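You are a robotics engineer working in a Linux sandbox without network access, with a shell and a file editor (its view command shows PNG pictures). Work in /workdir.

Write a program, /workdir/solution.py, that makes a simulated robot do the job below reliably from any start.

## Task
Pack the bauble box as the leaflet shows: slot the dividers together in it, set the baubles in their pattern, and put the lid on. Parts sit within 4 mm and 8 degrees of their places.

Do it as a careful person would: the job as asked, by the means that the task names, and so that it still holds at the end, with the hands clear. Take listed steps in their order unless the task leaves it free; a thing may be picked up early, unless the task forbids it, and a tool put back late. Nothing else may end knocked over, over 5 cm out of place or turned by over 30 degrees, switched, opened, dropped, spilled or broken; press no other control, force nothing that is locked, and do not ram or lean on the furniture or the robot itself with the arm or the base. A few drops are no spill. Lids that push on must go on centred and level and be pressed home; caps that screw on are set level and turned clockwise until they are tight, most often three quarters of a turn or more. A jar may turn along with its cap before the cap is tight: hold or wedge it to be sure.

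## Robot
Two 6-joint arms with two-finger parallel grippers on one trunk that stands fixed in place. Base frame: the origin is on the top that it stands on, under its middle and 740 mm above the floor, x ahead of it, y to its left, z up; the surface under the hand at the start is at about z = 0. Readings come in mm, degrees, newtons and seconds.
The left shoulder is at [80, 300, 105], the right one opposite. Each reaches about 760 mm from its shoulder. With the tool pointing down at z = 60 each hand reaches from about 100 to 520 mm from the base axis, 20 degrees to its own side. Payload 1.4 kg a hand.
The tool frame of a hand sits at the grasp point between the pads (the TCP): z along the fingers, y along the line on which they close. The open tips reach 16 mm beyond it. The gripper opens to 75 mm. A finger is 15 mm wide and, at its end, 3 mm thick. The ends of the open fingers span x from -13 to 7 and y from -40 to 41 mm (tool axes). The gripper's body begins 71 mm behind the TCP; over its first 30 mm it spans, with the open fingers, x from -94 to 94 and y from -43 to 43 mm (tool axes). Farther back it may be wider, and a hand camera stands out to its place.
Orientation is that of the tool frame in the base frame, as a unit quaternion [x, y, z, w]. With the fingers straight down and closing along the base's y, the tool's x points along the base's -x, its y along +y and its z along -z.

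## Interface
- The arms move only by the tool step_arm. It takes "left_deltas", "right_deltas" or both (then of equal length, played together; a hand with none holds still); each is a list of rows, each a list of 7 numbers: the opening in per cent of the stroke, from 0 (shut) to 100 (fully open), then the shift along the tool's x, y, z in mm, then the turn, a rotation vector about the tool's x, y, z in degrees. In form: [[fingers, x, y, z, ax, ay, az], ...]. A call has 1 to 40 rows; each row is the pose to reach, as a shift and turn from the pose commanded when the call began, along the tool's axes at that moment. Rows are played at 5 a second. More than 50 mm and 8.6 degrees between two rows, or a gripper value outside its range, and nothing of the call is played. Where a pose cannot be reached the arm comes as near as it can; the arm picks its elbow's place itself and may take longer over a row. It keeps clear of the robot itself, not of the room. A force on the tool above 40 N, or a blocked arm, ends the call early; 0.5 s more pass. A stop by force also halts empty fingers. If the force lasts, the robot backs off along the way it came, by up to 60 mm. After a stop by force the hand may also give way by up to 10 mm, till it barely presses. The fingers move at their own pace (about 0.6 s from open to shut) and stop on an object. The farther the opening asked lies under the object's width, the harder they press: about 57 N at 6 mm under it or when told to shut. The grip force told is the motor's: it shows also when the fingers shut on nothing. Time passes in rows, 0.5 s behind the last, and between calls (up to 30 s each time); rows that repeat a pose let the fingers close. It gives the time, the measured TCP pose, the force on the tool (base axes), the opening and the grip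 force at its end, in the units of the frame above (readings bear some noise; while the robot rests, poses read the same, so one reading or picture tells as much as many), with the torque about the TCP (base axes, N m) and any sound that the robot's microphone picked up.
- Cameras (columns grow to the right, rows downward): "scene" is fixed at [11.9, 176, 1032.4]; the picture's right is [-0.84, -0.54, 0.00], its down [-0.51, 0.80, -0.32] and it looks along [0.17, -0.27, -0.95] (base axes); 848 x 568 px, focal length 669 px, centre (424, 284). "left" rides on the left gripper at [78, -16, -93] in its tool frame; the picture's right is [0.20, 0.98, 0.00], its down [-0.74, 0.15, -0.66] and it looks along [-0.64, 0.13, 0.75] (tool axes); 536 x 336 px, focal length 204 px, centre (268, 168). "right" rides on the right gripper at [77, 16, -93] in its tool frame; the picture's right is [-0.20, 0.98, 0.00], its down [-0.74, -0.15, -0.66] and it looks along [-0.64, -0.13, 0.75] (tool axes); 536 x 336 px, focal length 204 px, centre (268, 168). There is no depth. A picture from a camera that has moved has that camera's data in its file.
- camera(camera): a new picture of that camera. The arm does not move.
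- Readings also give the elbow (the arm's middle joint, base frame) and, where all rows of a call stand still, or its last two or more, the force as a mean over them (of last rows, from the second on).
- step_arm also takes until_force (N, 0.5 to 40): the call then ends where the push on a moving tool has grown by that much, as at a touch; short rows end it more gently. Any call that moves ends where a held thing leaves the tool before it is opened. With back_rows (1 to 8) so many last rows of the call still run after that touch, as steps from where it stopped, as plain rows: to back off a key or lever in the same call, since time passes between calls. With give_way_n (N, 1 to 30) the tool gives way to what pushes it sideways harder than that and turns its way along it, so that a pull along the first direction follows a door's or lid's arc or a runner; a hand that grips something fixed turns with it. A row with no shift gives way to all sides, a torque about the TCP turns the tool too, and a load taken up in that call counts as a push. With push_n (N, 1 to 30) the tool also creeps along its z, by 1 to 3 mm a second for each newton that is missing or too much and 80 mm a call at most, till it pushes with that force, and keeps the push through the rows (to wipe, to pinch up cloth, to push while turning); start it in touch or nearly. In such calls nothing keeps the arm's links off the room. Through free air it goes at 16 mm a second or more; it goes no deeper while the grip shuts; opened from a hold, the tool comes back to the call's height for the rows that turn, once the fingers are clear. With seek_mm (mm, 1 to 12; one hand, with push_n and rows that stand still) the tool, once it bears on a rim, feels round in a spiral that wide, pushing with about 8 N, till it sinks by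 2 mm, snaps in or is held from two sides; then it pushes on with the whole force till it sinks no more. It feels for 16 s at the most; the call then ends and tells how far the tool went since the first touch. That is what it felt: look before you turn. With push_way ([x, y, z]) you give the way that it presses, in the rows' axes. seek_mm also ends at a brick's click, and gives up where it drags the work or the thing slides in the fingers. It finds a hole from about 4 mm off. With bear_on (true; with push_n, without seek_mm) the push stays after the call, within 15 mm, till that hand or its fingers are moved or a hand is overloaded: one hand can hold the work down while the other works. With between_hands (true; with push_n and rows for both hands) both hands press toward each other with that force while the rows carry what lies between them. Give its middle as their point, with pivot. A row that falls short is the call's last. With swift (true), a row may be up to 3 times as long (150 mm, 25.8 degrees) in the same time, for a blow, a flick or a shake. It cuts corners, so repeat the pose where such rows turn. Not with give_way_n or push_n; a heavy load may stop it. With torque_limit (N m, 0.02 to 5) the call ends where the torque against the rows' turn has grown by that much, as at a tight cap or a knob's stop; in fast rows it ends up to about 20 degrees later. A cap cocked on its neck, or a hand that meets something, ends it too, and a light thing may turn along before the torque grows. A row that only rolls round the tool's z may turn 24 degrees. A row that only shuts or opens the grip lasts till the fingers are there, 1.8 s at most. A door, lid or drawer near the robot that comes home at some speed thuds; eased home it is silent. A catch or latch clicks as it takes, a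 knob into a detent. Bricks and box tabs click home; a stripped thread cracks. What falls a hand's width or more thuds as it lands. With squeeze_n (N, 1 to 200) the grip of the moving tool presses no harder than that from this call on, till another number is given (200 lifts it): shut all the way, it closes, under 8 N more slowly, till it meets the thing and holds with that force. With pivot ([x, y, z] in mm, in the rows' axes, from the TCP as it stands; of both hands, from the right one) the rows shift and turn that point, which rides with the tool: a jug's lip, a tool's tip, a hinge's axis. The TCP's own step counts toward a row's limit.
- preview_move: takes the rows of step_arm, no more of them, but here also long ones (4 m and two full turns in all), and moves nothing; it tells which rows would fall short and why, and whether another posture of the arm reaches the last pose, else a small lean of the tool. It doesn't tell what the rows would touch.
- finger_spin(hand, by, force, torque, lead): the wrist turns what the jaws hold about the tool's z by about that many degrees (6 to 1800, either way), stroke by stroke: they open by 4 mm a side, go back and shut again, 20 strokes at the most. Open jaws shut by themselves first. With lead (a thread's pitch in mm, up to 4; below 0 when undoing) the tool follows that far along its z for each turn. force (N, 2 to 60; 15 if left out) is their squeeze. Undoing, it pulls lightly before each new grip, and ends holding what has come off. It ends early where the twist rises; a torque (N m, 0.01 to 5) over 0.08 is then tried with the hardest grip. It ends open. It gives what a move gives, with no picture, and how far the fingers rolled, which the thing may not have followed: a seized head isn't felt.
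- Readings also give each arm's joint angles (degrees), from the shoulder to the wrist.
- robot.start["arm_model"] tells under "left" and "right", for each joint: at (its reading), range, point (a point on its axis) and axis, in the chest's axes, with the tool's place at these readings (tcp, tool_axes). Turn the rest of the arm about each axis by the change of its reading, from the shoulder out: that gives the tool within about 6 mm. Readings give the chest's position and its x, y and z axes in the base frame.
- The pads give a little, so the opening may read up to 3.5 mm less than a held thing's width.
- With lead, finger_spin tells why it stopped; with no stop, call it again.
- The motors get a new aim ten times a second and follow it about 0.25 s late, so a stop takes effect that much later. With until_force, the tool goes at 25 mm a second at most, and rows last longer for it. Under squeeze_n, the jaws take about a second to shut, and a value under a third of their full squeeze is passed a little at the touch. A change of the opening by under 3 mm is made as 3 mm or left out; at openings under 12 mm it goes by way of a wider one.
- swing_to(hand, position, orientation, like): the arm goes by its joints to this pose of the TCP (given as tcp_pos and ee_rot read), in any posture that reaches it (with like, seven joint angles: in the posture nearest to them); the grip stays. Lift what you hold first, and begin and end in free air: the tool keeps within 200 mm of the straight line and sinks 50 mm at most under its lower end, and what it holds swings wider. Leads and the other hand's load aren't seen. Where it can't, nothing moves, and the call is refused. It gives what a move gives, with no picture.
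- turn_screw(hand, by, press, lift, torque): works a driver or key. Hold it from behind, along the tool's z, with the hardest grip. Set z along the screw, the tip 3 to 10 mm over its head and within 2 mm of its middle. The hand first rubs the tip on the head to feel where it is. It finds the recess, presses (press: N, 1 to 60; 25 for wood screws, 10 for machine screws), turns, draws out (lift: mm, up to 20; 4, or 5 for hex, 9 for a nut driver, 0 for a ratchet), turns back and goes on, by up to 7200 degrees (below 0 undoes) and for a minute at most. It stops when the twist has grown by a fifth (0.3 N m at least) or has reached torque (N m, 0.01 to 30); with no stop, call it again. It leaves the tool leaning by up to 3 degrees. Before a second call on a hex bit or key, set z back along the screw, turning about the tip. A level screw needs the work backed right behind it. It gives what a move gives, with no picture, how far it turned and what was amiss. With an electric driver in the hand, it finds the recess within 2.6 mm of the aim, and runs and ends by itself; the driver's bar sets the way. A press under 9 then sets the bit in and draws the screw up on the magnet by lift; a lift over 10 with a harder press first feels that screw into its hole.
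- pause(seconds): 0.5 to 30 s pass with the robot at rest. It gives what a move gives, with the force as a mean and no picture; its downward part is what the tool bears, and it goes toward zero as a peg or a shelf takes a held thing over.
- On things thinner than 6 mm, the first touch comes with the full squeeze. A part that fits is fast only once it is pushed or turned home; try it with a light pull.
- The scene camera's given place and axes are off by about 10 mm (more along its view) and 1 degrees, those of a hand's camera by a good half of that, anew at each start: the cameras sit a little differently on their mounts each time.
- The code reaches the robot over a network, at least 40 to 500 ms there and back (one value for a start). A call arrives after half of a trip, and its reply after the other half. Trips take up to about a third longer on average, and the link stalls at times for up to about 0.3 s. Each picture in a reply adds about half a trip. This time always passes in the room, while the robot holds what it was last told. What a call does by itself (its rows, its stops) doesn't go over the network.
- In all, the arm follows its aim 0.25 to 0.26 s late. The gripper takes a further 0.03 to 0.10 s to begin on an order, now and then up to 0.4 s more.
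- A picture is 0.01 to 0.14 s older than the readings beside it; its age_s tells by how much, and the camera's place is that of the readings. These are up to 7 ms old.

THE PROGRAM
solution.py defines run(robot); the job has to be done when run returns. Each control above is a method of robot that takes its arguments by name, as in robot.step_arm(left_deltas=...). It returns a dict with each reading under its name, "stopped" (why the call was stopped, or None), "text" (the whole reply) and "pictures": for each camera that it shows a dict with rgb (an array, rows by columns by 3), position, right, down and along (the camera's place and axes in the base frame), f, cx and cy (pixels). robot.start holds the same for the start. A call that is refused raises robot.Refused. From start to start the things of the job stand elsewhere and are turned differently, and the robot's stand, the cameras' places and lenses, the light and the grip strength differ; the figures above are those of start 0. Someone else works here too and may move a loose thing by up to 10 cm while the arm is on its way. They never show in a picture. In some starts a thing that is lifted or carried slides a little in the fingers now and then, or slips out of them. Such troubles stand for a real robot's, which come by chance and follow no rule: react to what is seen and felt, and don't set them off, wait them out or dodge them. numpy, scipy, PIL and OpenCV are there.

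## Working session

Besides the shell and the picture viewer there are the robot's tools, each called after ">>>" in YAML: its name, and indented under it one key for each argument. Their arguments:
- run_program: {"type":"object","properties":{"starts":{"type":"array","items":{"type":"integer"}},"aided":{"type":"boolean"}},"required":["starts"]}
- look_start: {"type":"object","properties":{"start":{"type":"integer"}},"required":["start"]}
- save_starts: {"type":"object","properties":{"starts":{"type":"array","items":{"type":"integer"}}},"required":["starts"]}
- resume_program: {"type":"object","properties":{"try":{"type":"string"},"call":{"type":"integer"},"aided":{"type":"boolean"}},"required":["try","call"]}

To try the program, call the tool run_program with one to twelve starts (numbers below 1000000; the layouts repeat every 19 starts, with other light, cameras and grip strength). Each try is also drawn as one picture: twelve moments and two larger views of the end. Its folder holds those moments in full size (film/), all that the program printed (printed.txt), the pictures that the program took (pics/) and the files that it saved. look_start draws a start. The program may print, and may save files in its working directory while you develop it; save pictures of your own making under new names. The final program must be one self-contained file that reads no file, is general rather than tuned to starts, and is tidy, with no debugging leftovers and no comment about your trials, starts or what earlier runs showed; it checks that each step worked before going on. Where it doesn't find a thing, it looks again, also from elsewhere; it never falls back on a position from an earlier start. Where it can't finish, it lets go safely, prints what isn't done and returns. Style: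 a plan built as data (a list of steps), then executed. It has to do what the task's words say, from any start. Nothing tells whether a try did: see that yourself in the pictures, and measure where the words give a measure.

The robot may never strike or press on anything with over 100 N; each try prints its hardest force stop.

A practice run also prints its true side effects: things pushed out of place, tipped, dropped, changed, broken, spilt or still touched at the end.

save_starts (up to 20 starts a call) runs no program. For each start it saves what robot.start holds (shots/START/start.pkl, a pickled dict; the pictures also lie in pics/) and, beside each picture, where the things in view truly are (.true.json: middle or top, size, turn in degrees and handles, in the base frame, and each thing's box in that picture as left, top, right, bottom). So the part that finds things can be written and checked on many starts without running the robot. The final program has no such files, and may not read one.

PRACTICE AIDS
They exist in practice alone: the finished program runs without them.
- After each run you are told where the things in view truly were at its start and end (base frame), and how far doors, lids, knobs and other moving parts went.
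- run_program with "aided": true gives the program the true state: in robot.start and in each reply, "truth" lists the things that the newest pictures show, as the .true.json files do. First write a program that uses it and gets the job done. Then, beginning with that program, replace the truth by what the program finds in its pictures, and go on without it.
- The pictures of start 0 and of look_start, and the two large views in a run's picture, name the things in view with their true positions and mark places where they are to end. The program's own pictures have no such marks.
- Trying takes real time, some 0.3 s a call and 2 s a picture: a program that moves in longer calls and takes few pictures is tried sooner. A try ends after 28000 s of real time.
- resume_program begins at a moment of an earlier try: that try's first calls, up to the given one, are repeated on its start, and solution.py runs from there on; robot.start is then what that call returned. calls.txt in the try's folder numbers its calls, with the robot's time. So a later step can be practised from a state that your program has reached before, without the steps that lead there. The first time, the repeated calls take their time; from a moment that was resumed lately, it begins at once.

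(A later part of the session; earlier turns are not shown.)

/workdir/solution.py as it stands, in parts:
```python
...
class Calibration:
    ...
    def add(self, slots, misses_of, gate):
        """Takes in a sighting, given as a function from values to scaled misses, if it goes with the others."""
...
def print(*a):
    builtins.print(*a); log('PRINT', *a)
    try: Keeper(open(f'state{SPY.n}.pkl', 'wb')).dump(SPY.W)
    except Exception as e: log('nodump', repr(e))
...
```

```bash
cd /workdir; cat src/calib.py src/bauble.py src/divider.py src/lid.py; cat build.sh; cat runs/026*/dev.txt | head -60
```

```text
FINGER_END = np.array([5.7, 1.7, 16.0])


class Errors:
    """How an arm truly stands for its readings; the values may be a stack of guesses."""

    SPREAD = np.r_[[0.8, 1.0, 1.0, 2.5, 2.0, 2.0], [0.5] * 3, [6.0] * 3, 0.4, 0.6, 15.0, 8.0, 6.0, 0.06, 0.25]
    PLAY = 0.17

    def __init__(self, values, motors, given_mount):
        self.values, self.motors = values, motors
        turn = rx(values[..., 6]) @ ry(values[..., 7]) @ rz(values[..., 8])
        self.mount = frame(given_mount[:3, :3] @ turn, given_mount[:3, 3] + values[..., 9:12])
        turn = rx(values[..., 12]) @ ry(values[..., 13] - 1.1)
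        self.stand = frame(turn, motors.base + values[..., 14:17]) @ frame(None, -motors.base)

    def offsets(self, q, slack=0.0):
        """True minus read joint angles: a constant part, the links' flex under their weight and the gears' play."""
        q2, q3, q4, q5 = np.moveaxis(np.radians(q)[..., 1:5], -1, 0)
        tilt, none = np.sin(q2 + q3 + q4), 0.0 * q2
        flex = np.stack([none, 0.4 + 0.32 * np.sin(q2), 0.9 * np.sin(q2 + q3 - 0.25) - 0.5,
                         0.35 * tilt + 0.15 * np.tanh(tilt / 0.1), 0.7 * np.cos(q5), none], axis=-1)
        play = (self.PLAY + self.values[..., 17:18]) * slack * np.eye(6)[0]
        return self.values[..., :6] + (1.0 + self.values[..., 18:19]) * flex + play

    def tool(self, read, slack=0.0):
        return self.stand @ self.motors.tool(read + self.offsets(read, slack))


class Calibration:
    """Least squares for both arms' errors, from their fingertips and from views of the box."""

    COUNT = len(Errors.SPREAD)

    def __init__(self):
        self.spread = np.tile(Errors.SPREAD, 2)
        self.values, self.prior = np.zeros(2 * self.COUNT), np.zeros(2 * self.COUNT)
        self.sightings, self.cost, self.arms = [], 0.0, []

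    def slots(self, arm):
        return np.arange(self.COUNT) + (0 if arm.side == "left" else self.COUNT)

    def enrol(self, arm):
        """Straight ahead of its shoulder, an arm's readings tell the tool's place well."""
        self.arms.append(arm)
        places = [arm.motors.base + offset for offset in ([200, 0, -55], [390, 0, -55], [300, 0, 35])]
        reads = [arm.motors.solve(frame(DOWN, place)) for place in places]

        def misses_of(values):
            errors = arm.errors_for(values)
            return np.hstack([errors.tool(read)[:, :3, 3] - place for read, place in zip(reads, places)]) / 1.6

        self.add(self.slots(arm), misses_of, np.inf)

    def add(self, slots, misses_of, gate):
        """Takes in a sighting, given as a function from values to scaled misses, if it goes with the others."""
        sightings, values = self.sightings + [(slots, misses_of)], self.values.copy()
        for _ in range(4):
            total, pull = np.diag(self.spread ** -2.0), (values - self.prior) / self.spread ** 2
            cost = (values - self.prior) @ pull
            for where, function in sightings:
                miss = function(values[where] + np.vstack([np.zeros(len(where)), 0.01 * np.eye(len(where))]))
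                slope = (miss[1:] - miss[0]) / 0.01
                total[np.ix_(where, where)] += slope @ slope.T
                pull[where] += slope @ miss[0]
                cost += miss[0] @ miss[0]
            step = np.linalg.solve(total, pull)
            values, cost = values - step, cost - step @ pull
            if np.abs(step).max() < 0.3:
                break
        if cost - self.cost > gate:
            return False
        self.sightings, self.values, self.cost, self.covariance = sightings, values, cost, np.linalg.inv(total)
        for arm in self.arms:
            arm.correct(values[self.slots(arm)])
        return True

    def see_tips(self, arm, view):
        """Learns the camera's mount from the fingertips in a picture; gives how many it took."""
        taken, centre, f = 0, view.centre, view.f
        for side in (-1, 1):
            end = (FINGER_END + [0, arm.opening / 2, 0]) * [1, side, 1]
            pixel = find_tip(view, view.pixels(apply(inverse(arm.mount), end)))

            def misses_of(values, end=end, pixel=pixel):
                seen = apply(inverse(arm.errors_for(values).mount), end)
                return (centre + f * seen[:, :2] / seen[:, 2:] - pixel) / 0.5

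            taken += pixel is not None and self.add(self.slots(arm), misses_of, 20.0)
        return taken

    def see_box(self, arm, fit):
        """Learns from a view of the box. A view that doesn't go with the last ones counts as a moved box."""
        back, turn = inverse(fit.pose), fit.pose[:3, :3].T
        carry = np.block([[turn, np.zeros((3, 3))], [np.radians(np.cross(back[:3, 3], turn.T).T), turn]])
        noise = fit.covariance + carry @ np.diag([0.14] * 3 + [0.45] * 3) ** 2 @ carry.T
        scale, read, slack, yaw = np.linalg.inv(np.linalg.cholesky(noise)), arm.read, arm.slack, yaw_of(fit.place)

        def misses_of(values):
            errors = arm.errors_for(values[:, :-3])
            box = frame(rz(yaw + wrap(values[:, -1] - yaw, 90.0)), np.c_[values[:, -3:-1], np.zeros(len(values))])
            change = back @ inverse(errors.tool(read, slack) @ errors.mount) @ box
            turns = np.degrees(change[:, [2, 0, 1], [1, 2, 0]] - change[:, [1, 2, 0], [2, 0, 1]]) / 2
            return np.c_[turns, change[:, :3, 3]] @ scale.T

        count = len(self.values)
        if count > 2 * self.COUNT and self.add(np.r_[self.slots(arm), count - 3:count], misses_of, 30.0):
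            return True
        self.values, self.prior = (np.r_[old, fit.place[:2, 3], yaw] for old in (self.values, self.prior))
        self.spread = np.r_[self.spread, 200.0, 200.0, 40.0]
        if not self.add(np.r_[self.slots(arm), count:count + 3], misses_of, 20.0):
            self.values, self.prior, self.spread = self.values[:count], self.prior[:count], self.spread[:count]
        return False


BALL, CAP_MIDDLE, CAP_RIMS = 18.0, 21.5, ((23.5, 4.5, 2.4), (18.0, 5.0, 1.6))
ON_TABLE, IN_DIMPLE, IN_BOX = 18.0, 30.0, 22.0
LOOKS = {"silver": 18.8, "gold": 18.5, "red": 18.3}


class Sphere:
    """A ball's outline fitted in a picture. Its centre comes from the outline's size, weighed against a known height."""

    def __init__(self, view, guess, colour, reach=0.4, height=None, hidden=None):
        self.view, self.colour, radius = view, colour, LOOKS[colour]
        seen = apply(inverse(view.pose), guess)
        way, size = unit(seen), radius / np.sqrt(max(seen @ seen - radius ** 2, 1.0))
        ring = rz(np.arange(0.0, 360.0, 6.0))[:, :2, 0]
        for span in (reach, 0.12):
            axes = turn_onto(way)
            pixel = way[2] ** 1.5 / (view.f * size)
            span = max(span, 2.5 * pixel)
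            steps = np.linspace(1 - span, 1 + span, 2 * int(span / max(0.5 * pixel, 0.012)) + 1)
            strength, sight = self.edges(axes, size, ring, steps, pixel)
            if hidden is not None:
                sight = sight & ~hidden(guess + (radius + 0.5) * ring @ (view.pose[:3, :3] @ axes).T[:2])
                strength = strength * sight[:, None]
            shift, grown, on_edge = self.circle(strength, ring, steps, span, pixel)
            way, size = unit(axes @ np.r_[size * shift, 1.0]), size * grown
        self.sight, self.support = sight.mean(), on_edge.sum() / max(sight.sum(), 1)
        self.ray, distance = view.pose[:3, :3] @ way, radius * np.sqrt(1 + size ** -2.0)
        self.doubt = distance * np.hypot(0.25 * pixel, 0.006) / max(self.sight * self.support, 0.1)
        self.free = view.pose[:3, 3] + distance * self.ray
        self.centre = self.free if height is None else self.at_height(height)
        inner = np.c_[size * np.vstack([0.45 * ring, 0.75 * ring]), np.ones(2 * len(ring))]
        pixels = view.pixels(inner @ turn_onto(way).T)
        clear = view.clear(pixels)
        self.filled = sample(view.shade(colour), pixels)[clear].sum() / max(clear.sum(), 30)

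    def edges(self, axes, size, ring, steps, pixel):
        """Strength of the outline along each spoke, and which spokes are in sight."""
        def spots(radii):
            flat = size * ring[:, None, :] * radii[None, :, None]
            return self.view.pixels(np.concatenate([flat, np.ones_like(flat[..., :1])], axis=2) @ axes.T)

        view, inner, outer = self.view, spots(steps - 0.8 * pixel), spots(steps + 0.8 * pixel)
        change = (sample(view.soft, outer) - sample(view.soft, inner)) / view.level
        mirror = self.colour == "silver"
        strength = np.linalg.norm(change - (0.2 if mirror else 0.7) * change.mean(axis=2, keepdims=True), axis=2)
        shade = view.shade(self.colour)
        within, beyond = sample(shade, spots(steps - 2.5 * pixel)), sample(shade, spots(steps + 2.5 * pixel))
        strength *= 1.0 - 0.7 * beyond if mirror else (1.0 + within - beyond) * (0.3 + 0.7 * np.minimum(2 * within, 1.0))
        sight = view.clear(outer)
        return strength * sight, sight[:, len(steps) // 2]

    @staticmethod
    def circle(strength, ring, steps, span, pixel):
        """The circle that runs along most edges: its shift and size, and the spokes that bear it out."""
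        index, pitch = np.arange(len(ring)), steps[1] - steps[0]
        tries = grid(*[np.linspace(-0.75, 0.75, 11) * span] * 2, np.linspace(-0.4, 0.4, 7) * span).T
        basis = np.c_[ring, np.ones(len(ring))]
        width = 2 * int(0.075 * span / pitch) + 1
        votes = cv2.dilate(np.minimum(strength, 0.2).astype(np.float32), np.ones((1, width), np.uint8))
        spots = np.rint((tries @ basis.T + span) / pitch).astype(int)
        total = (votes[index, np.clip(spots, 0, len(steps) - 1)] * (spots >= 0) * (spots < len(steps))).sum(axis=1)
        best = tries[np.argmax(total * (1 - 0.1 * np.sum(tries ** 2, axis=1) / span ** 2))]
        for window in (max(0.2 * span, 1.5 * pixel), 1.5 * pixel, 1.2 * pixel):
            near = np.abs(steps - 1 - (basis @ best)[:, None]) <= window + pitch
            peak = np.clip(np.argmax(strength * near, axis=1), 1, len(steps) - 2)
            before, top, after = (strength[index, peak + k] for k in (-1, 0, 1))
            found = steps[peak] - 1 + 0.5 * pitch * np.clip((after - before) / (2 * top - before - after + 1e-6), -1, 1)
            good = (top > 0.04) & (top >= before) & (top >= after)
            for _ in range(3):
                weight = good * np.minimum(top, 0.2) / (1 + ((found - basis @ best) / (0.5 * window)) ** 2) ** 2
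                best = best + np.linalg.solve(basis.T @ (basis * weight[:, None]) + 0.01 * np.eye(3),
                                              basis.T @ (weight * (found - basis @ best)))
        return best[:2], 1 + best[2], good & (np.abs(found - basis @ best) < max(0.7 * pixel, 0.025))

    def at_height(self, z, doubt=1.0):
        along = (z - self.free[2]) / min(self.ray[2], -0.05)
        return self.free + self.ray * along * self.doubt ** 2 / (self.doubt ** 2 + (doubt / self.ray[2]) ** 2)

    def sound(self, low=ON_TABLE, high=IN_DIMPLE):
        """Whether this looks like a bauble that rests between these heights."""
        slack = 4.0 + 3.0 * self.doubt * abs(self.ray[2])
        return (self.sight > 0.45 and self.support > 0.55 and self.filled > 0.5 and self.doubt < 25.0
                and low - slack < self.free[2] < high + slack)


def find_spheres(view, colour, allowed=None):
    """All baubles of a colour in a picture, within the allowed cells of the map."""
    laid, sight = view.from_above(view.shade(colour), 24.0)
    distance = CELL * np.hypot(*np.meshgrid(*[np.arange(-12, 13)] * 2))
    disc, ring = np.float32(distance < 15), np.float32(np.abs(distance - 31) < 4)
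    score = cv2.filter2D(laid, -1, disc / disc.sum() - 0.7 * ring / ring.sum())
    score, found = score if allowed is None else score * allowed, []
    for _ in range(16):
        cell = np.unravel_index(np.argmax(score), score.shape)
        if score[cell] < 0.38:
            break
        score[np.linalg.norm(MAP - MAP[cell], axis=2) < 22] = 0.0
        sphere = Sphere(view, np.r_[MAP[cell], 24.0], colour)
        if sphere.sound() and all(angle_between(sphere.ray, other.ray) > 1.5 for other in found):
            found.append(sphere)
    return found


def cap_axes(count=6000):
    """Evenly spread ways that the cap of a resting bauble can point."""
    z = np.linspace(1.0, -0.58, count)
    return rz(137.508 * np.arange(count))[:, :, 0] * np.sqrt(1 - z ** 2)[:, None] + z[:, None] * UP


CAP_AXES = cap_axes()


def blurred(image, width):
    return cv2.GaussianBlur(np.float32(image), (0, 0), width)


def fine_detail(light, where):
    """How much sharp detail that runs in no one direction lies around each pixel; highlights and edges have little."""
    sharp = blurred(light, 1.0)
    for _ in range(2):
        sharp = sharp - blurred(sharp, 1.7)
    down, right = np.gradient(sharp)
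    mean, directed = blurred((down ** 2 + right ** 2) * where, 5.0), (down + 1j * right) ** 2 * where
    return np.sqrt(np.maximum(mean - 1.1 * np.hypot(blurred(directed.real, 5.0), blurred(directed.imag, 5.0)), 0.0))


def cap_evidence(sphere, reach, boxed):
    """How much the picture speaks for a cap at each of CAP_AXES: by its colour or detail, and by its two rims."""
    view, seen = sphere.view, apply(inverse(sphere.view.pose), sphere.centre)
    distance, axes = np.linalg.norm(seen), turn_onto(seen)
    spots = np.stack(np.meshgrid(*[np.arange(-34.0, 34.1, 0.5)] * 2), axis=2)
    pixels = view.pixels(np.dstack([spots, np.full(spots.shape[:2], distance)]) @ axes.T)
    sight = cv2.erode(np.float32(view.clear(pixels)), np.ones((7, 7), np.uint8)) * (np.linalg.norm(spots, axis=2) < reach)
    beyond = np.linalg.norm(spots, axis=2) - LOOKS[sphere.colour]
    yellow, warm = -sample(view.blue, pixels), sample(view.warm, pixels)
    light, golden = np.log(sample(view.grey, pixels) + 20.0), ramp(-warm, -0.8, -0.55) * ramp(warm, -0.2, -0.05)
    if sphere.colour == "gold":
        detail = fine_detail(light, sight * ramp(yellow, 0.25, 0.45) * golden)
        front = 1.3 * (detail / max(detail[beyond < 7.0].max(), 0.007)) ** 2 - 0.3 * blurred(sight, 6.0)
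        back = front * ramp(beyond, -3.0, 1.0)
    else:
        inner = ramp(yellow, *((0.15, 0.35) if sphere.colour == "red" or boxed else (0.25, 0.5))) * golden
        ground = np.percentile(yellow[np.abs(beyond - 10.0) < 3.0], 70)
        outer = ramp(yellow - max(ground, 0.1), 0.1, 0.35) * golden * (beyond > 1.0)
        lone = 1.0 - ramp(cv2.filter2D(np.float32(outer * (beyond > 9.5)), -1, disc(24)), 0.03, 0.12)
        outer = (1.6 * outer * lone - 0.15 * (beyond > 1.0)) * sight
        front, back = (cv2.filter2D(np.float32(part), -1, disc(12))
                       for part in (outer + (1.7 * inner - 0.6) * sight * (beyond <= 1.0), outer))

    def at(image, points):
        return sample(np.float32(image), (points[..., :2] * distance / (distance + points[..., 2:]) + 34.0) * 2.0)

    ways = CAP_AXES @ view.pose[:3, :3] @ axes
    facing = ramp(-ways[:, 2], -0.25, 0.15)
    evidence = facing * at(front, CAP_MIDDLE * ways) + (1.0 - facing) * at(back, CAP_MIDDLE * ways)
    across = unit(np.cross(ways, [0.0, 1.0, 0.001]))
    ring = rz(np.arange(0.0, 360.0, 18.0))[:, :2, 0] @ np.stack([across, np.cross(ways, across)], axis=1)
    along = np.exp(2j * np.angle(np.cross(ways[:, None], ring) @ [1, 1j, 0]))
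    down, right = np.gradient(blurred(light, 0.7) - blurred(light, 3.0))
    runs = (down - 1j * right) ** 2 / (down ** 2 + right ** 2 + 0.02 ** 2) * sight
    rims = sum(weight * (at(blurred(part(runs), 0.8), height * ways[:, None] + radius * ring) * part(along)).mean(axis=1)
               for height, radius, weight in CAP_RIMS for part in (np.real, np.imag))
    return evidence + rims * ramp(-ways[:, 2], 0.3, 0.6) * ramp(evidence, 0.0, 0.4)


def disc(radius):
    shape = cv2.getStructuringElement(cv2.MORPH_ELLIPSE, (2 * radius + 1,) * 2).astype(np.float32)
    return shape / shape.sum()


def best_axis(evidence):
    top = evidence.max()
    near = CAP_AXES @ CAP_AXES[np.argmax(evidence)] > 0.9
    return unit(np.maximum(evidence - top + 0.1 * max(top, 0.1), 0.0) * near @ CAP_AXES)


DIMPLE = 14.0


def empty_dimple(view, guess):
    """The centre of a bauble in the dimple near the guess, if that is seen and is empty; else None."""
    spots = guess[:2] + np.stack(np.meshgrid(*[np.arange(-30.0, 31.0)] * 2, indexing="ij"), axis=2)
    pixels = view.project(np.dstack([spots, np.full(spots.shape[:2], BOARD_TOP)]))
    light = cv2.GaussianBlur(np.log(sample(view.grey, pixels) + 20.0), (0, 0), 0.8)
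    wood = np.float32(sample(view.shade("wood"), pixels) * view.clear(pixels))
    slope = np.gradient(light)[0] + 1j * np.gradient(light)[1]
    doubled = slope ** 2 / (np.abs(slope) ** 2 + 0.012 ** 2)
    offsets = np.arange(-17, 18)[:, None] + 1j * np.arange(-17, 18)
    ring = np.maximum(1.0 - np.abs(np.abs(offsets) - DIMPLE) / 1.8, 0.0)
    ring = ring / ring.sum() * np.exp(2j * np.angle(offsets))
    score = sum(cv2.filter2D(np.float32(part(doubled)), -1, np.float32(part(ring))) for part in (np.real, np.imag))
    score *= (cv2.filter2D(wood, -1, disc(17)) > 0.8) & (np.linalg.norm(spots - guess[:2], axis=2) < 6)
    return np.r_[spots[score == score.max()][0], IN_DIMPLE] if score.max() > 0.22 else None


def occupant(view, centre, hidden):
    """The colour of the bauble in a cell of the box, if the picture shows one there."""
    pixels = view.project(centre + grid(range(-9, 10, 2), range(-9, 10, 2), (0,)).T)
    sight = view.clear(pixels) & ~hidden(view.on_plane(pixels, BOX_FLOOR + 0.5))
    if sight.mean() < 0.8:
        return None
    for colour in ("red", "gold"):
        if sample(view.shade(colour), pixels)[sight].mean() > 0.5:
            return colour
    steep = angle_between(view.pose[:3, 3] - centre, UP) < 22.0
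    return "silver" if steep and np.log(sample(view.top, pixels)[sight] + 10.0).std() > 0.22 else None


DIVIDER_HALF, DIVIDER_HEIGHT, DIVIDER_THICK = 68.5, 40.0, 1.5
BOARD_TOP, GROOVE_FLOOR = 16.0, 6.0


def divider_edges(colour, low):
    """The outline of the face toward the camera, down to the given height, as a function of the pose."""
    def edges(pose):
        eye = inverse(pose)[:3, 3]
        y, found = DIVIDER_THICK * np.sign(eye[1]), []
        whole = [(-DIVIDER_HALF + 3, DIVIDER_HALF - 3)]
        parts = [(-DIVIDER_HALF + 3, -LANE - 5), (-LANE + 5, LANE - 5), (LANE + 5, DIVIDER_HALF - 3)]
        for side in (-1, 1):
            ends = [[side * DIVIDER_HALF, y, z] for z in (low + 3.5, DIVIDER_HEIGHT - 2)]
            found.append(Edge(*ends, [side, 0, 0], colour, -1, spacing=1.5))
        for z, out, spans in ((DIVIDER_HEIGHT, 1, parts if colour == "red" else whole),
                              (low, -1, whole if colour == "red" else parts)):
            found += [Edge([a, y, z], [b, y, z], [0, 0, out], colour, -1) for a, b in spans]
        return found

    return edges


def fit_standing_divider(view, guess, colour, reaches=(8, 4, 2), spread=12.0):
    """A divider that stands in its groove near the guess, or None."""
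    fit = Fit(view, inverse(view.pose) @ guess, divider_edges(colour, BOARD_TOP - GROOVE_FLOOR),
              [1.0, 0.4, spread / 2, spread, spread, 1.0], reaches, view.covered())
    upright = angle_between(fit.place[:3, 2], UP) < 6 and abs(fit.place[2, 3] - GROOVE_FLOOR) < 4
    return fit if upright and fit.support > 0.5 and fit.hits.sum() > 25 and fit.hits[:2].max() >= 2 else None


def find_dividers(view, colour, allowed):
    """All standing dividers of a colour that show most of a face, with at least one end."""
    (low, low_sight), (high, high_sight) = (view.from_above(view.shade(colour), z) for z in (21.0, 41.0))
    ridge = np.prod([cv2.dilate(part, np.ones((2, 2), np.uint8)) for part in (low, high)], axis=0) * allowed
    if (ridge > 0.3).sum() < 20:
        return []
    window = tuple(slice(max(cells.min() - 20, 0), cells.max() + 21) for cells in np.nonzero(ridge > 0.3))
    evidence = np.float32((ridge - 0.3) * low_sight * high_sight)[window]
    spots = CELL * np.stack(np.meshgrid(*[np.arange(-28, 29)] * 2, indexing="ij"), axis=2)
    yaws, scores, places = np.arange(0.0, 180.0, 3.0), [], MAP[window]
    for yaw in yaws:
        along, across = np.moveaxis(np.abs(spots @ rz(yaw)[:2, :2]), 2, 0)
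        line = np.maximum(1 - across / CELL, 0.0) * ((along < DIVIDER_HALF) * 2.0 - (along < DIVIDER_HALF + 15))
        line = np.float32(line / line[line > 0].sum())
        scores.append(cv2.filter2D(evidence, -1, line, borderType=cv2.BORDER_CONSTANT))
    best, turns, found = np.max(scores, axis=0), np.argmax(scores, axis=0), []
    for _ in range(5):
        cell = np.unravel_index(np.argmax(best), best.shape)
        if best[cell] < 0.25:
            break
        guess = flat_pose(*places[cell], GROOVE_FLOOR, yaws[turns[cell]])
        best[(np.abs((places - places[cell]) @ guess[:2, :2]) < [110, 20]).all(axis=2)] = 0.0
        fit = fit_standing_divider(view, guess, colour)
        if fit is not None and fit.support > 0.75 and fit.hits[:2].max() >= 4 and (fit.hits >= fit.looked / 3).all():
            found.append(fit)
    return found


def fit_held_divider(view, in_hand, colour, spread, reaches=(6, 3, 2)):
    """The held divider in the tool frame, starting from where it was, or None if it isn't seen there."""
    to_camera = inverse(view.pose) @ view.tool
    fit = Fit(view, to_camera @ in_hand, divider_edges(colour, 0.0), spread, reaches, view.covered())
    return (inverse(to_camera) @ fit.pose, fit) if fit.support > 0.45 and fit.hits[:2].max() >= 2 else (None, fit)


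LID_HALF, LID_WINDOW, LID_TOP, RIBBON = 75.5, 61.5, 19.0, 5.0
KNOB, KNOB_HEIGHT, LID_SEAT = 12.0, 30.0, 37.0


def lid_edges(pose):
    """The lid's outline, its window and its ribbon, as the camera has them."""
    edges = []
    for turn in map(rz, (0, 90, 180, 270)):
        eye = inverse(pose)[:3, 3] @ turn
        low = 0.0 if eye[0] > LID_HALF else LID_TOP
        deep = LID_TOP if eye[0] > LID_WINDOW else LID_TOP - 2.0
        for side in (-1, 1):
            for x, z, end, out in ((LID_HALF, low, 71, 1), (LID_WINDOW, deep, 55, -1)):
                a, b, way = np.array([[x, side * 10, z], [x, side * end, z], [out, 0, 0]]) @ turn.T
                edges.append(Edge(a, b, way, "pink", 1))
            a, b, way = np.array([[28, side * RIBBON, LID_TOP], [72, side * RIBBON, LID_TOP], [0, side, 0]]) @ turn.T
            edges.append(Edge(a, b, way, "red", -1, 0.5))
    return edges


def fit_lid(view, guess, spread=(6, 6, 10, 20, 20, 10), reaches=(12, 6, 3, 2)):
    """The lid near a guess, or None."""
    fit = Fit(view, inverse(view.pose) @ guess, lid_edges, spread, reaches, view.covered())
    sides = fit.hits.reshape(4, 2, 3)[:, :, :2].sum(axis=(1, 2)) >= 10
    return fit if fit.support > 0.55 and fit.hits.sum() > 90 and sides.sum() >= 3 else None


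def find_lid(view):
    """Searches the whole picture for the lid."""
    fits = [fit_lid(view, moved(square, -LID_TOP * UP))
            for z in (BOARD_TOP + LID_TOP, 60.0) for square in find_squares(view, view.shade("pink"), z, LID_HALF, 14.0, 2)]
    fits = [fit for fit in fits if fit is not None and -8 < fit.place[2, 3] < 70 and fit.place[2, 2] > 0.85]
    return max(fits, key=lambda fit: fit.hits.sum(), default=None)
#!/bin/bash
# usage: build.sh [extra files...]
cd /workdir/src; cat $(cat ORDER) > /workdir/solution.py; cd /workdir
for f in "$@"; do cat $f >> solution.py; done
python3 -m py_compile solution.py && wc -l solution.py
 660.9 #0 p0 start keys ['stopped', 'text', 't', 'left_tcp_pos', 'left_ee_rot', 'left_force', 'left_torque', 'left_opening', 'left_grasp_force', 'left_joint angles', 'left_elbow', 'right_tcp_pos', 'right_ee_rot', 'right_force', 'right_torque', 'right_opening', 'right_grasp_force', 'right_joint angles', 'right_elbow', "left joints allow a turn about the tool's z of", 'chest position', 'chest axes', 'truth', 'pictures', 'arm_model', 'taken']
 756.9 #46 p19 resumed with 13 dict_keys(['red', 'green'])
 762.2 #48 p20     box [303.1 150.7  -0.1] yaw -138.6 tilt 0.1 lanes 1.0 ([302.0, 147.0, 27.0], -138.0)
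 765.8 #50 p21     box not seen
 770.4 #52 p22     box not seen
 776.7 #54 p23     box not seen
 785.0 #57 p24     box [298.9 149.1  -0.1] yaw -138.1 tilt 0.0 lanes 1.0 ([302.0, 147.0, 27.0], -138.0)
 789.3 #59 p25     box [300.4 149.6   0.1] yaw -138.3 tilt 0.2 lanes 1.0 ([302.0, 147.0, 27.0], -138.0)
 789.3 #59 p25   sits True (np.float64(3.9457886772419988), np.float64(2.984479835071691)) SLOT| est-true [ 2. -1.  0.] tilt 0/0
 791.8 #61 p26   sits True (np.float64(4.695874016507276), np.float64(2.1757876494190027)) SLOT| est-true [ 0.1 -0.4  0. ] tilt 0/0
 794.4 #63 p27     box [301.3 149.9   0.1] yaw -138.2 tilt 0.4 lanes 1.0 ([302.0, 147.0, 27.0], -138.0)
 794.4 #63 p27   sits True (np.float64(2.4009044273322613), np.float64(2.5165546494499025)) SLOT| est-true [0.4 1.1 0. ] tilt 0/0
 797.0 #65 p28     box [300.8 149.6  -0.1] yaw -138.2 tilt 0.3 lanes 1.0 ([302.0, 147.0, 27.0], -138.0)
 797.0 #65 p28   sits True (np.float64(2.111777135688992), np.float64(2.4090828455155764)) SLOT| est-true [1.9 0.4 0. ] tilt 0/0
 799.7 #67 p29     box [300.3 148.8  -0.3] yaw -138.3 tilt 0.3 lanes 1.0 ([302.0, 147.0, 27.0], -138.0)
 799.7 #67 p29   sits True (np.float64(4.680776864069422), np.float64(2.9037624703804488)) SLOT| est-true [2.6 0.9 0. ] tilt 0/0
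 802.7 #69 p30     box [301.3 149.5   0. ] yaw -138.5 tilt 0.1 lanes 1.0 ([302.0, 147.0, 27.0], -138.0)
 802.7 #69 p30   sits True (np.float64(3.435312964982202), np.float64(3.047352860258548)) SLOT| est-true [-0.5 -0.4  0. ] tilt 0/0
 805.4 #71 p31     box [300.7 150.1   0.3] yaw -138.3 tilt 0.4 lanes 1.0 ([302.0, 147.0, 27.0], -138.0)
 808.6 #73 p32     box [300.6 149.2  -0.1] yaw -138.3 tilt 0.1 lanes 1.0 ([302.0, 147.0, 27.0], -138.0)
 812.3 #75 p33     box [299.9 148.9   0.3] yaw -138.4 tilt 0.1 lanes 1.0 ([302.0, 147.0, 27.0], -138.0)
 812.3 #75 p33   sits False (np.float64(33.51389423658604), np.float64(1.7445093111241405)) SLOT| est-true [-4.6 -0.5  0. ] tilt 0/20
 812.3 #75 p33 STEP pink lid on the box EXC
 812.3 #75 p33 PRINT pink lid on the box: the red bauble in the second corner doesn't sit right
 815.9 #76 p33   recover None
 819.0 #78 p34     refit True [370.  144.5  22.7] | est-true [-1.9  0.4  0.5] tilt 21/20 raw 21 ev 2.88 True 1.0 0.93 0.81
 819.0 #78 p34   inspect the red bauble True [370.  144.5  22.7] | est-true [-1.9  0.4  0.5] tilt 21/20
 826.0 #80 p35     refit False [370.  144.5  22.7] | est-true [-1.9  0.4  0.5] tilt 21/20 raw 21 ev 2.88 False 0.45 0.93 0.27
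 835.3 #87 p35      down [ 0.8 -0.1  3.2]
 839.4 #89 p35   roll_back None
 841.8 #91 p36     refit True [367.4 145.4  22.6] | est-true [-0.6  1.4  0.6] tilt 0/0 raw 0 ev 3.05 True 1.0 0.9 0.92
 841.8 #91 p36   inspect the red bauble True [367.4 145.4  22.6] | est-true [-0.6  1.4  0.6] tilt 0/0
 844.5 #93 p37     box [301.4 149.1  -0. ] yaw -138.3 tilt 0.2 lanes 1.0 ([302.0, 147.0, 27.0], -138.0)
 844.5 #93 p37   sits True (np.float64(0.7496729314884882), np.float64(3.340428520759179)) SLOT| est-true [ 0.4 -0.5  0. ] tilt 0/0
 844.5 #93 p37 STEP red bauble in the second corner None
 847.3 #95 p38   sits True (np.float64(4.768949654861207), np.float64(2.7310273056950427)) SLOT| est-true [ 2. -1.  0.] tilt 0/0
 849.7 #97 p39   sits True (np.float64(2.705290228693021), np.float64(2.879828417288769)) SLOT| est-true [ 0.1 -0.4  0. ] tilt 0/0
 852.2 #99 p40     box [301.6 149.4  -0.3] yaw -138.5 tilt 0.7 lanes 1.0 ([302.0, 147.0, 27.0], -138.0)
 852.2 #99 p40   sits True (np.float64(2.2872123938487072), np.float64(2.9255666957574364)) SLOT| est-true [0.4 1.1 0. ] tilt 0/0
 854.7 #101 p41     box [301.4 149.1   0.3] yaw -138.3 tilt 0.1 lanes 1.0 ([302.0, 147.0, 27.0], -138.0)
 854.7 #101 p41   sits True (np.float64(2.5755296058549333), np.float64(2.5528460488632865)) SLOT| est-true [1.9 0.4 0. ] tilt 0/0
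 857.3 #103 p42   sits True (np.float64(3.4797056546579794), np.float64(2.722873700857436)) SLOT| est-true [1.6 0.9 0. ] tilt 0/0
 860.0 #105 p43   sits True (np.float64(0.20167898718980803), np.float64(3.3910840557000257)) SLOT| est-true [-0.5 -0.4  0. ] tilt 0/0
 862.7 #107 p44     box [301.9 149.6   0.6] yaw -138.3 tilt 0.1 lanes 1.0 ([302.0, 147.0, 27.0], -138.0)
 862.7 #107 p44   sits True (np.float64(1.0232196246223106), np.float64(3.2957184596794145)) SLOT| est-true [ 0.4 -0.5  0. ] tilt 0/0
 865.3 #109 p45   sits True (np.float64(4.910587033782559), np.float64(3.030332608390733)) SLOT| est-true [1.5 1.4 0. ] tilt 0/0
 868.4 #111 p46   sits True (np.float64(1.608049100404751), np.float64(3.241567298964526)) SLOT| est-true [0.6 1.5 0. ] tilt 0/0
 872.5 #113 p47     refit True [274.  459.4  17.2] | est-true [2.1 2.3 1.2] tilt 0/0 dyaw -0.6 
 872.5 #113 p47   inspect the pink lid True [274.  459.4  17.2] | est-true [2.1 2.3 1.2] tilt 0/0 dyaw -0.6
 878.2 #115 p48     refit True [273.4 457.8  17. ] | est-true [1.4 0.8 1. ] tilt 0/0 dyaw -0.6 
 883.4 #117 p48      down [0.4 0.4 0.1]
 886.0 #120 p49     held open 22.7 [ 0.3 -0.  38.3] | est-true [2.4 1.3 0.9] tilt 0/0 dyaw -0.7 
 889.5 #121 p49   pick None left the pink lid cost 1 rel 0 open 22.7 [-36.9   7.   94.4  79.5  91.1   6.3]
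 893.4 #123 p50     held open 22.7 [ 0.3 -0.1 38.3] | est-true [-1.4  1.9  1.1] tilt 0/0 dyaw -1.2 
 893.4 #123 p50     box [300.5 148.6  -0.3] yaw -138.5 tilt 0.3 lanes 1.0 ([302.0, 147.0, 27.0], -138.0)
 893.4 #123 p50   over True [ 36.8  11.3  89.4  79.8  89.  -21.3]
 903.8 #129 p50       press [299.8 148.2  73.1] after [300.2 148.6  75.3]
 903.8 #129 p50   slide_home True
 910.0 #133 p51     refit True [300.3 149.3  38.5] | est-true [-0.6  2.3  1.5] tilt 0/0 dyaw -0.6 
 910.0 #133 p51   sits True [1.5 1.  1.5 1.9] SLOT| est-true [1. 0. 0.] tilt 0/0 dyaw 0.0
```

```bash
cd /workdir; cp -r src tmp/src_bak_ctx7; cat tmp/ed.py; ./build.sh; awk 'length > 120 {print FILENAME": "FNR": "length}' $(for f in $(cat src/ORDER); do echo src/$f; done); python3 - <<'E'
import re, collections, ast
s=open('/workdir/solution.py').read()
words=collections.Counter(re.findall(r'[A-Za-z_][A-Za-z_0-9]*', s))
t=ast.parse(s)
defs=set()
for n in ast.walk(t):
    if isinstance(n,(ast.FunctionDef,ast.ClassDef)): defs.add(n.name)
    if isinstance(n,ast.Name) and isinstance(n.ctx,ast.Store): defs.add(n.id)
    if isinstance(n,ast.Attribute) and isinstance(n.ctx,ast.Store): defs.add(n.attr)
    if isinstance(n,ast.arg): defs.add(n.arg)
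print([d for d in defs if words[d]==1])
st={n.attr for n in ast.walk(t) if isinstance(n,ast.Attribute) and isinstance(n.ctx,ast.Store)}
ld={n.attr for n in ast.walk(t) if isinstance(n,ast.Attribute) and isinstance(n.ctx,ast.Load)}
print(st-ld)
# unused args
for f in ast.walk(t):
    if isinstance(f,ast.FunctionDef):
        names={n.id for n in ast.walk(f) if isinstance(n,ast.Name)}
        u=[a.arg for a in f.args.args if a.arg not in names and a.arg not in('self','cls')]
        if u: print(f.name,u)
E
python3 -m pyflakes solution.py 2>&1 | head
```

```text
def sub(p,*pairs):
    p='/workdir/src/'+p; s=open(p).read()
    for a,b in zip(pairs[::2],pairs[1::2]):
        assert s.count(a)==1,(p,a,s.count(a))
        s=s.replace(a,b)
    open(p,'w').write(s)
2334 solution.py
src/box.py: 13: 123
src/box.py: 54: 126
src/box.py: 56: 121
src/bauble.py: 9: 121
src/bauble.py: 49: 121
src/bauble.py: 134: 122
src/bauble.py: 162: 121
src/lid.py: 33: 124
src/arm.py: 81: 121
src/arm.py: 116: 121
src/arm.py: 169: 122
src/arm.py: 203: 123
src/things.py: 35: 121
src/things.py: 197: 143
src/things.py: 231: 124
src/world.py: 48: 125
src/world.py: 104: 139
src/world.py: 125: 125
src/world.py: 307: 121
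src/hands.py: 62: 122
src/hands.py: 106: 127
src/hands.py: 131: 122
src/hands.py: 162: 133
src/job.py: 141: 121
[]
{'force', 'report', 'fit', 'rows'}
find ['world']
refit ['world']
python3.13: No module named pyflakes
```

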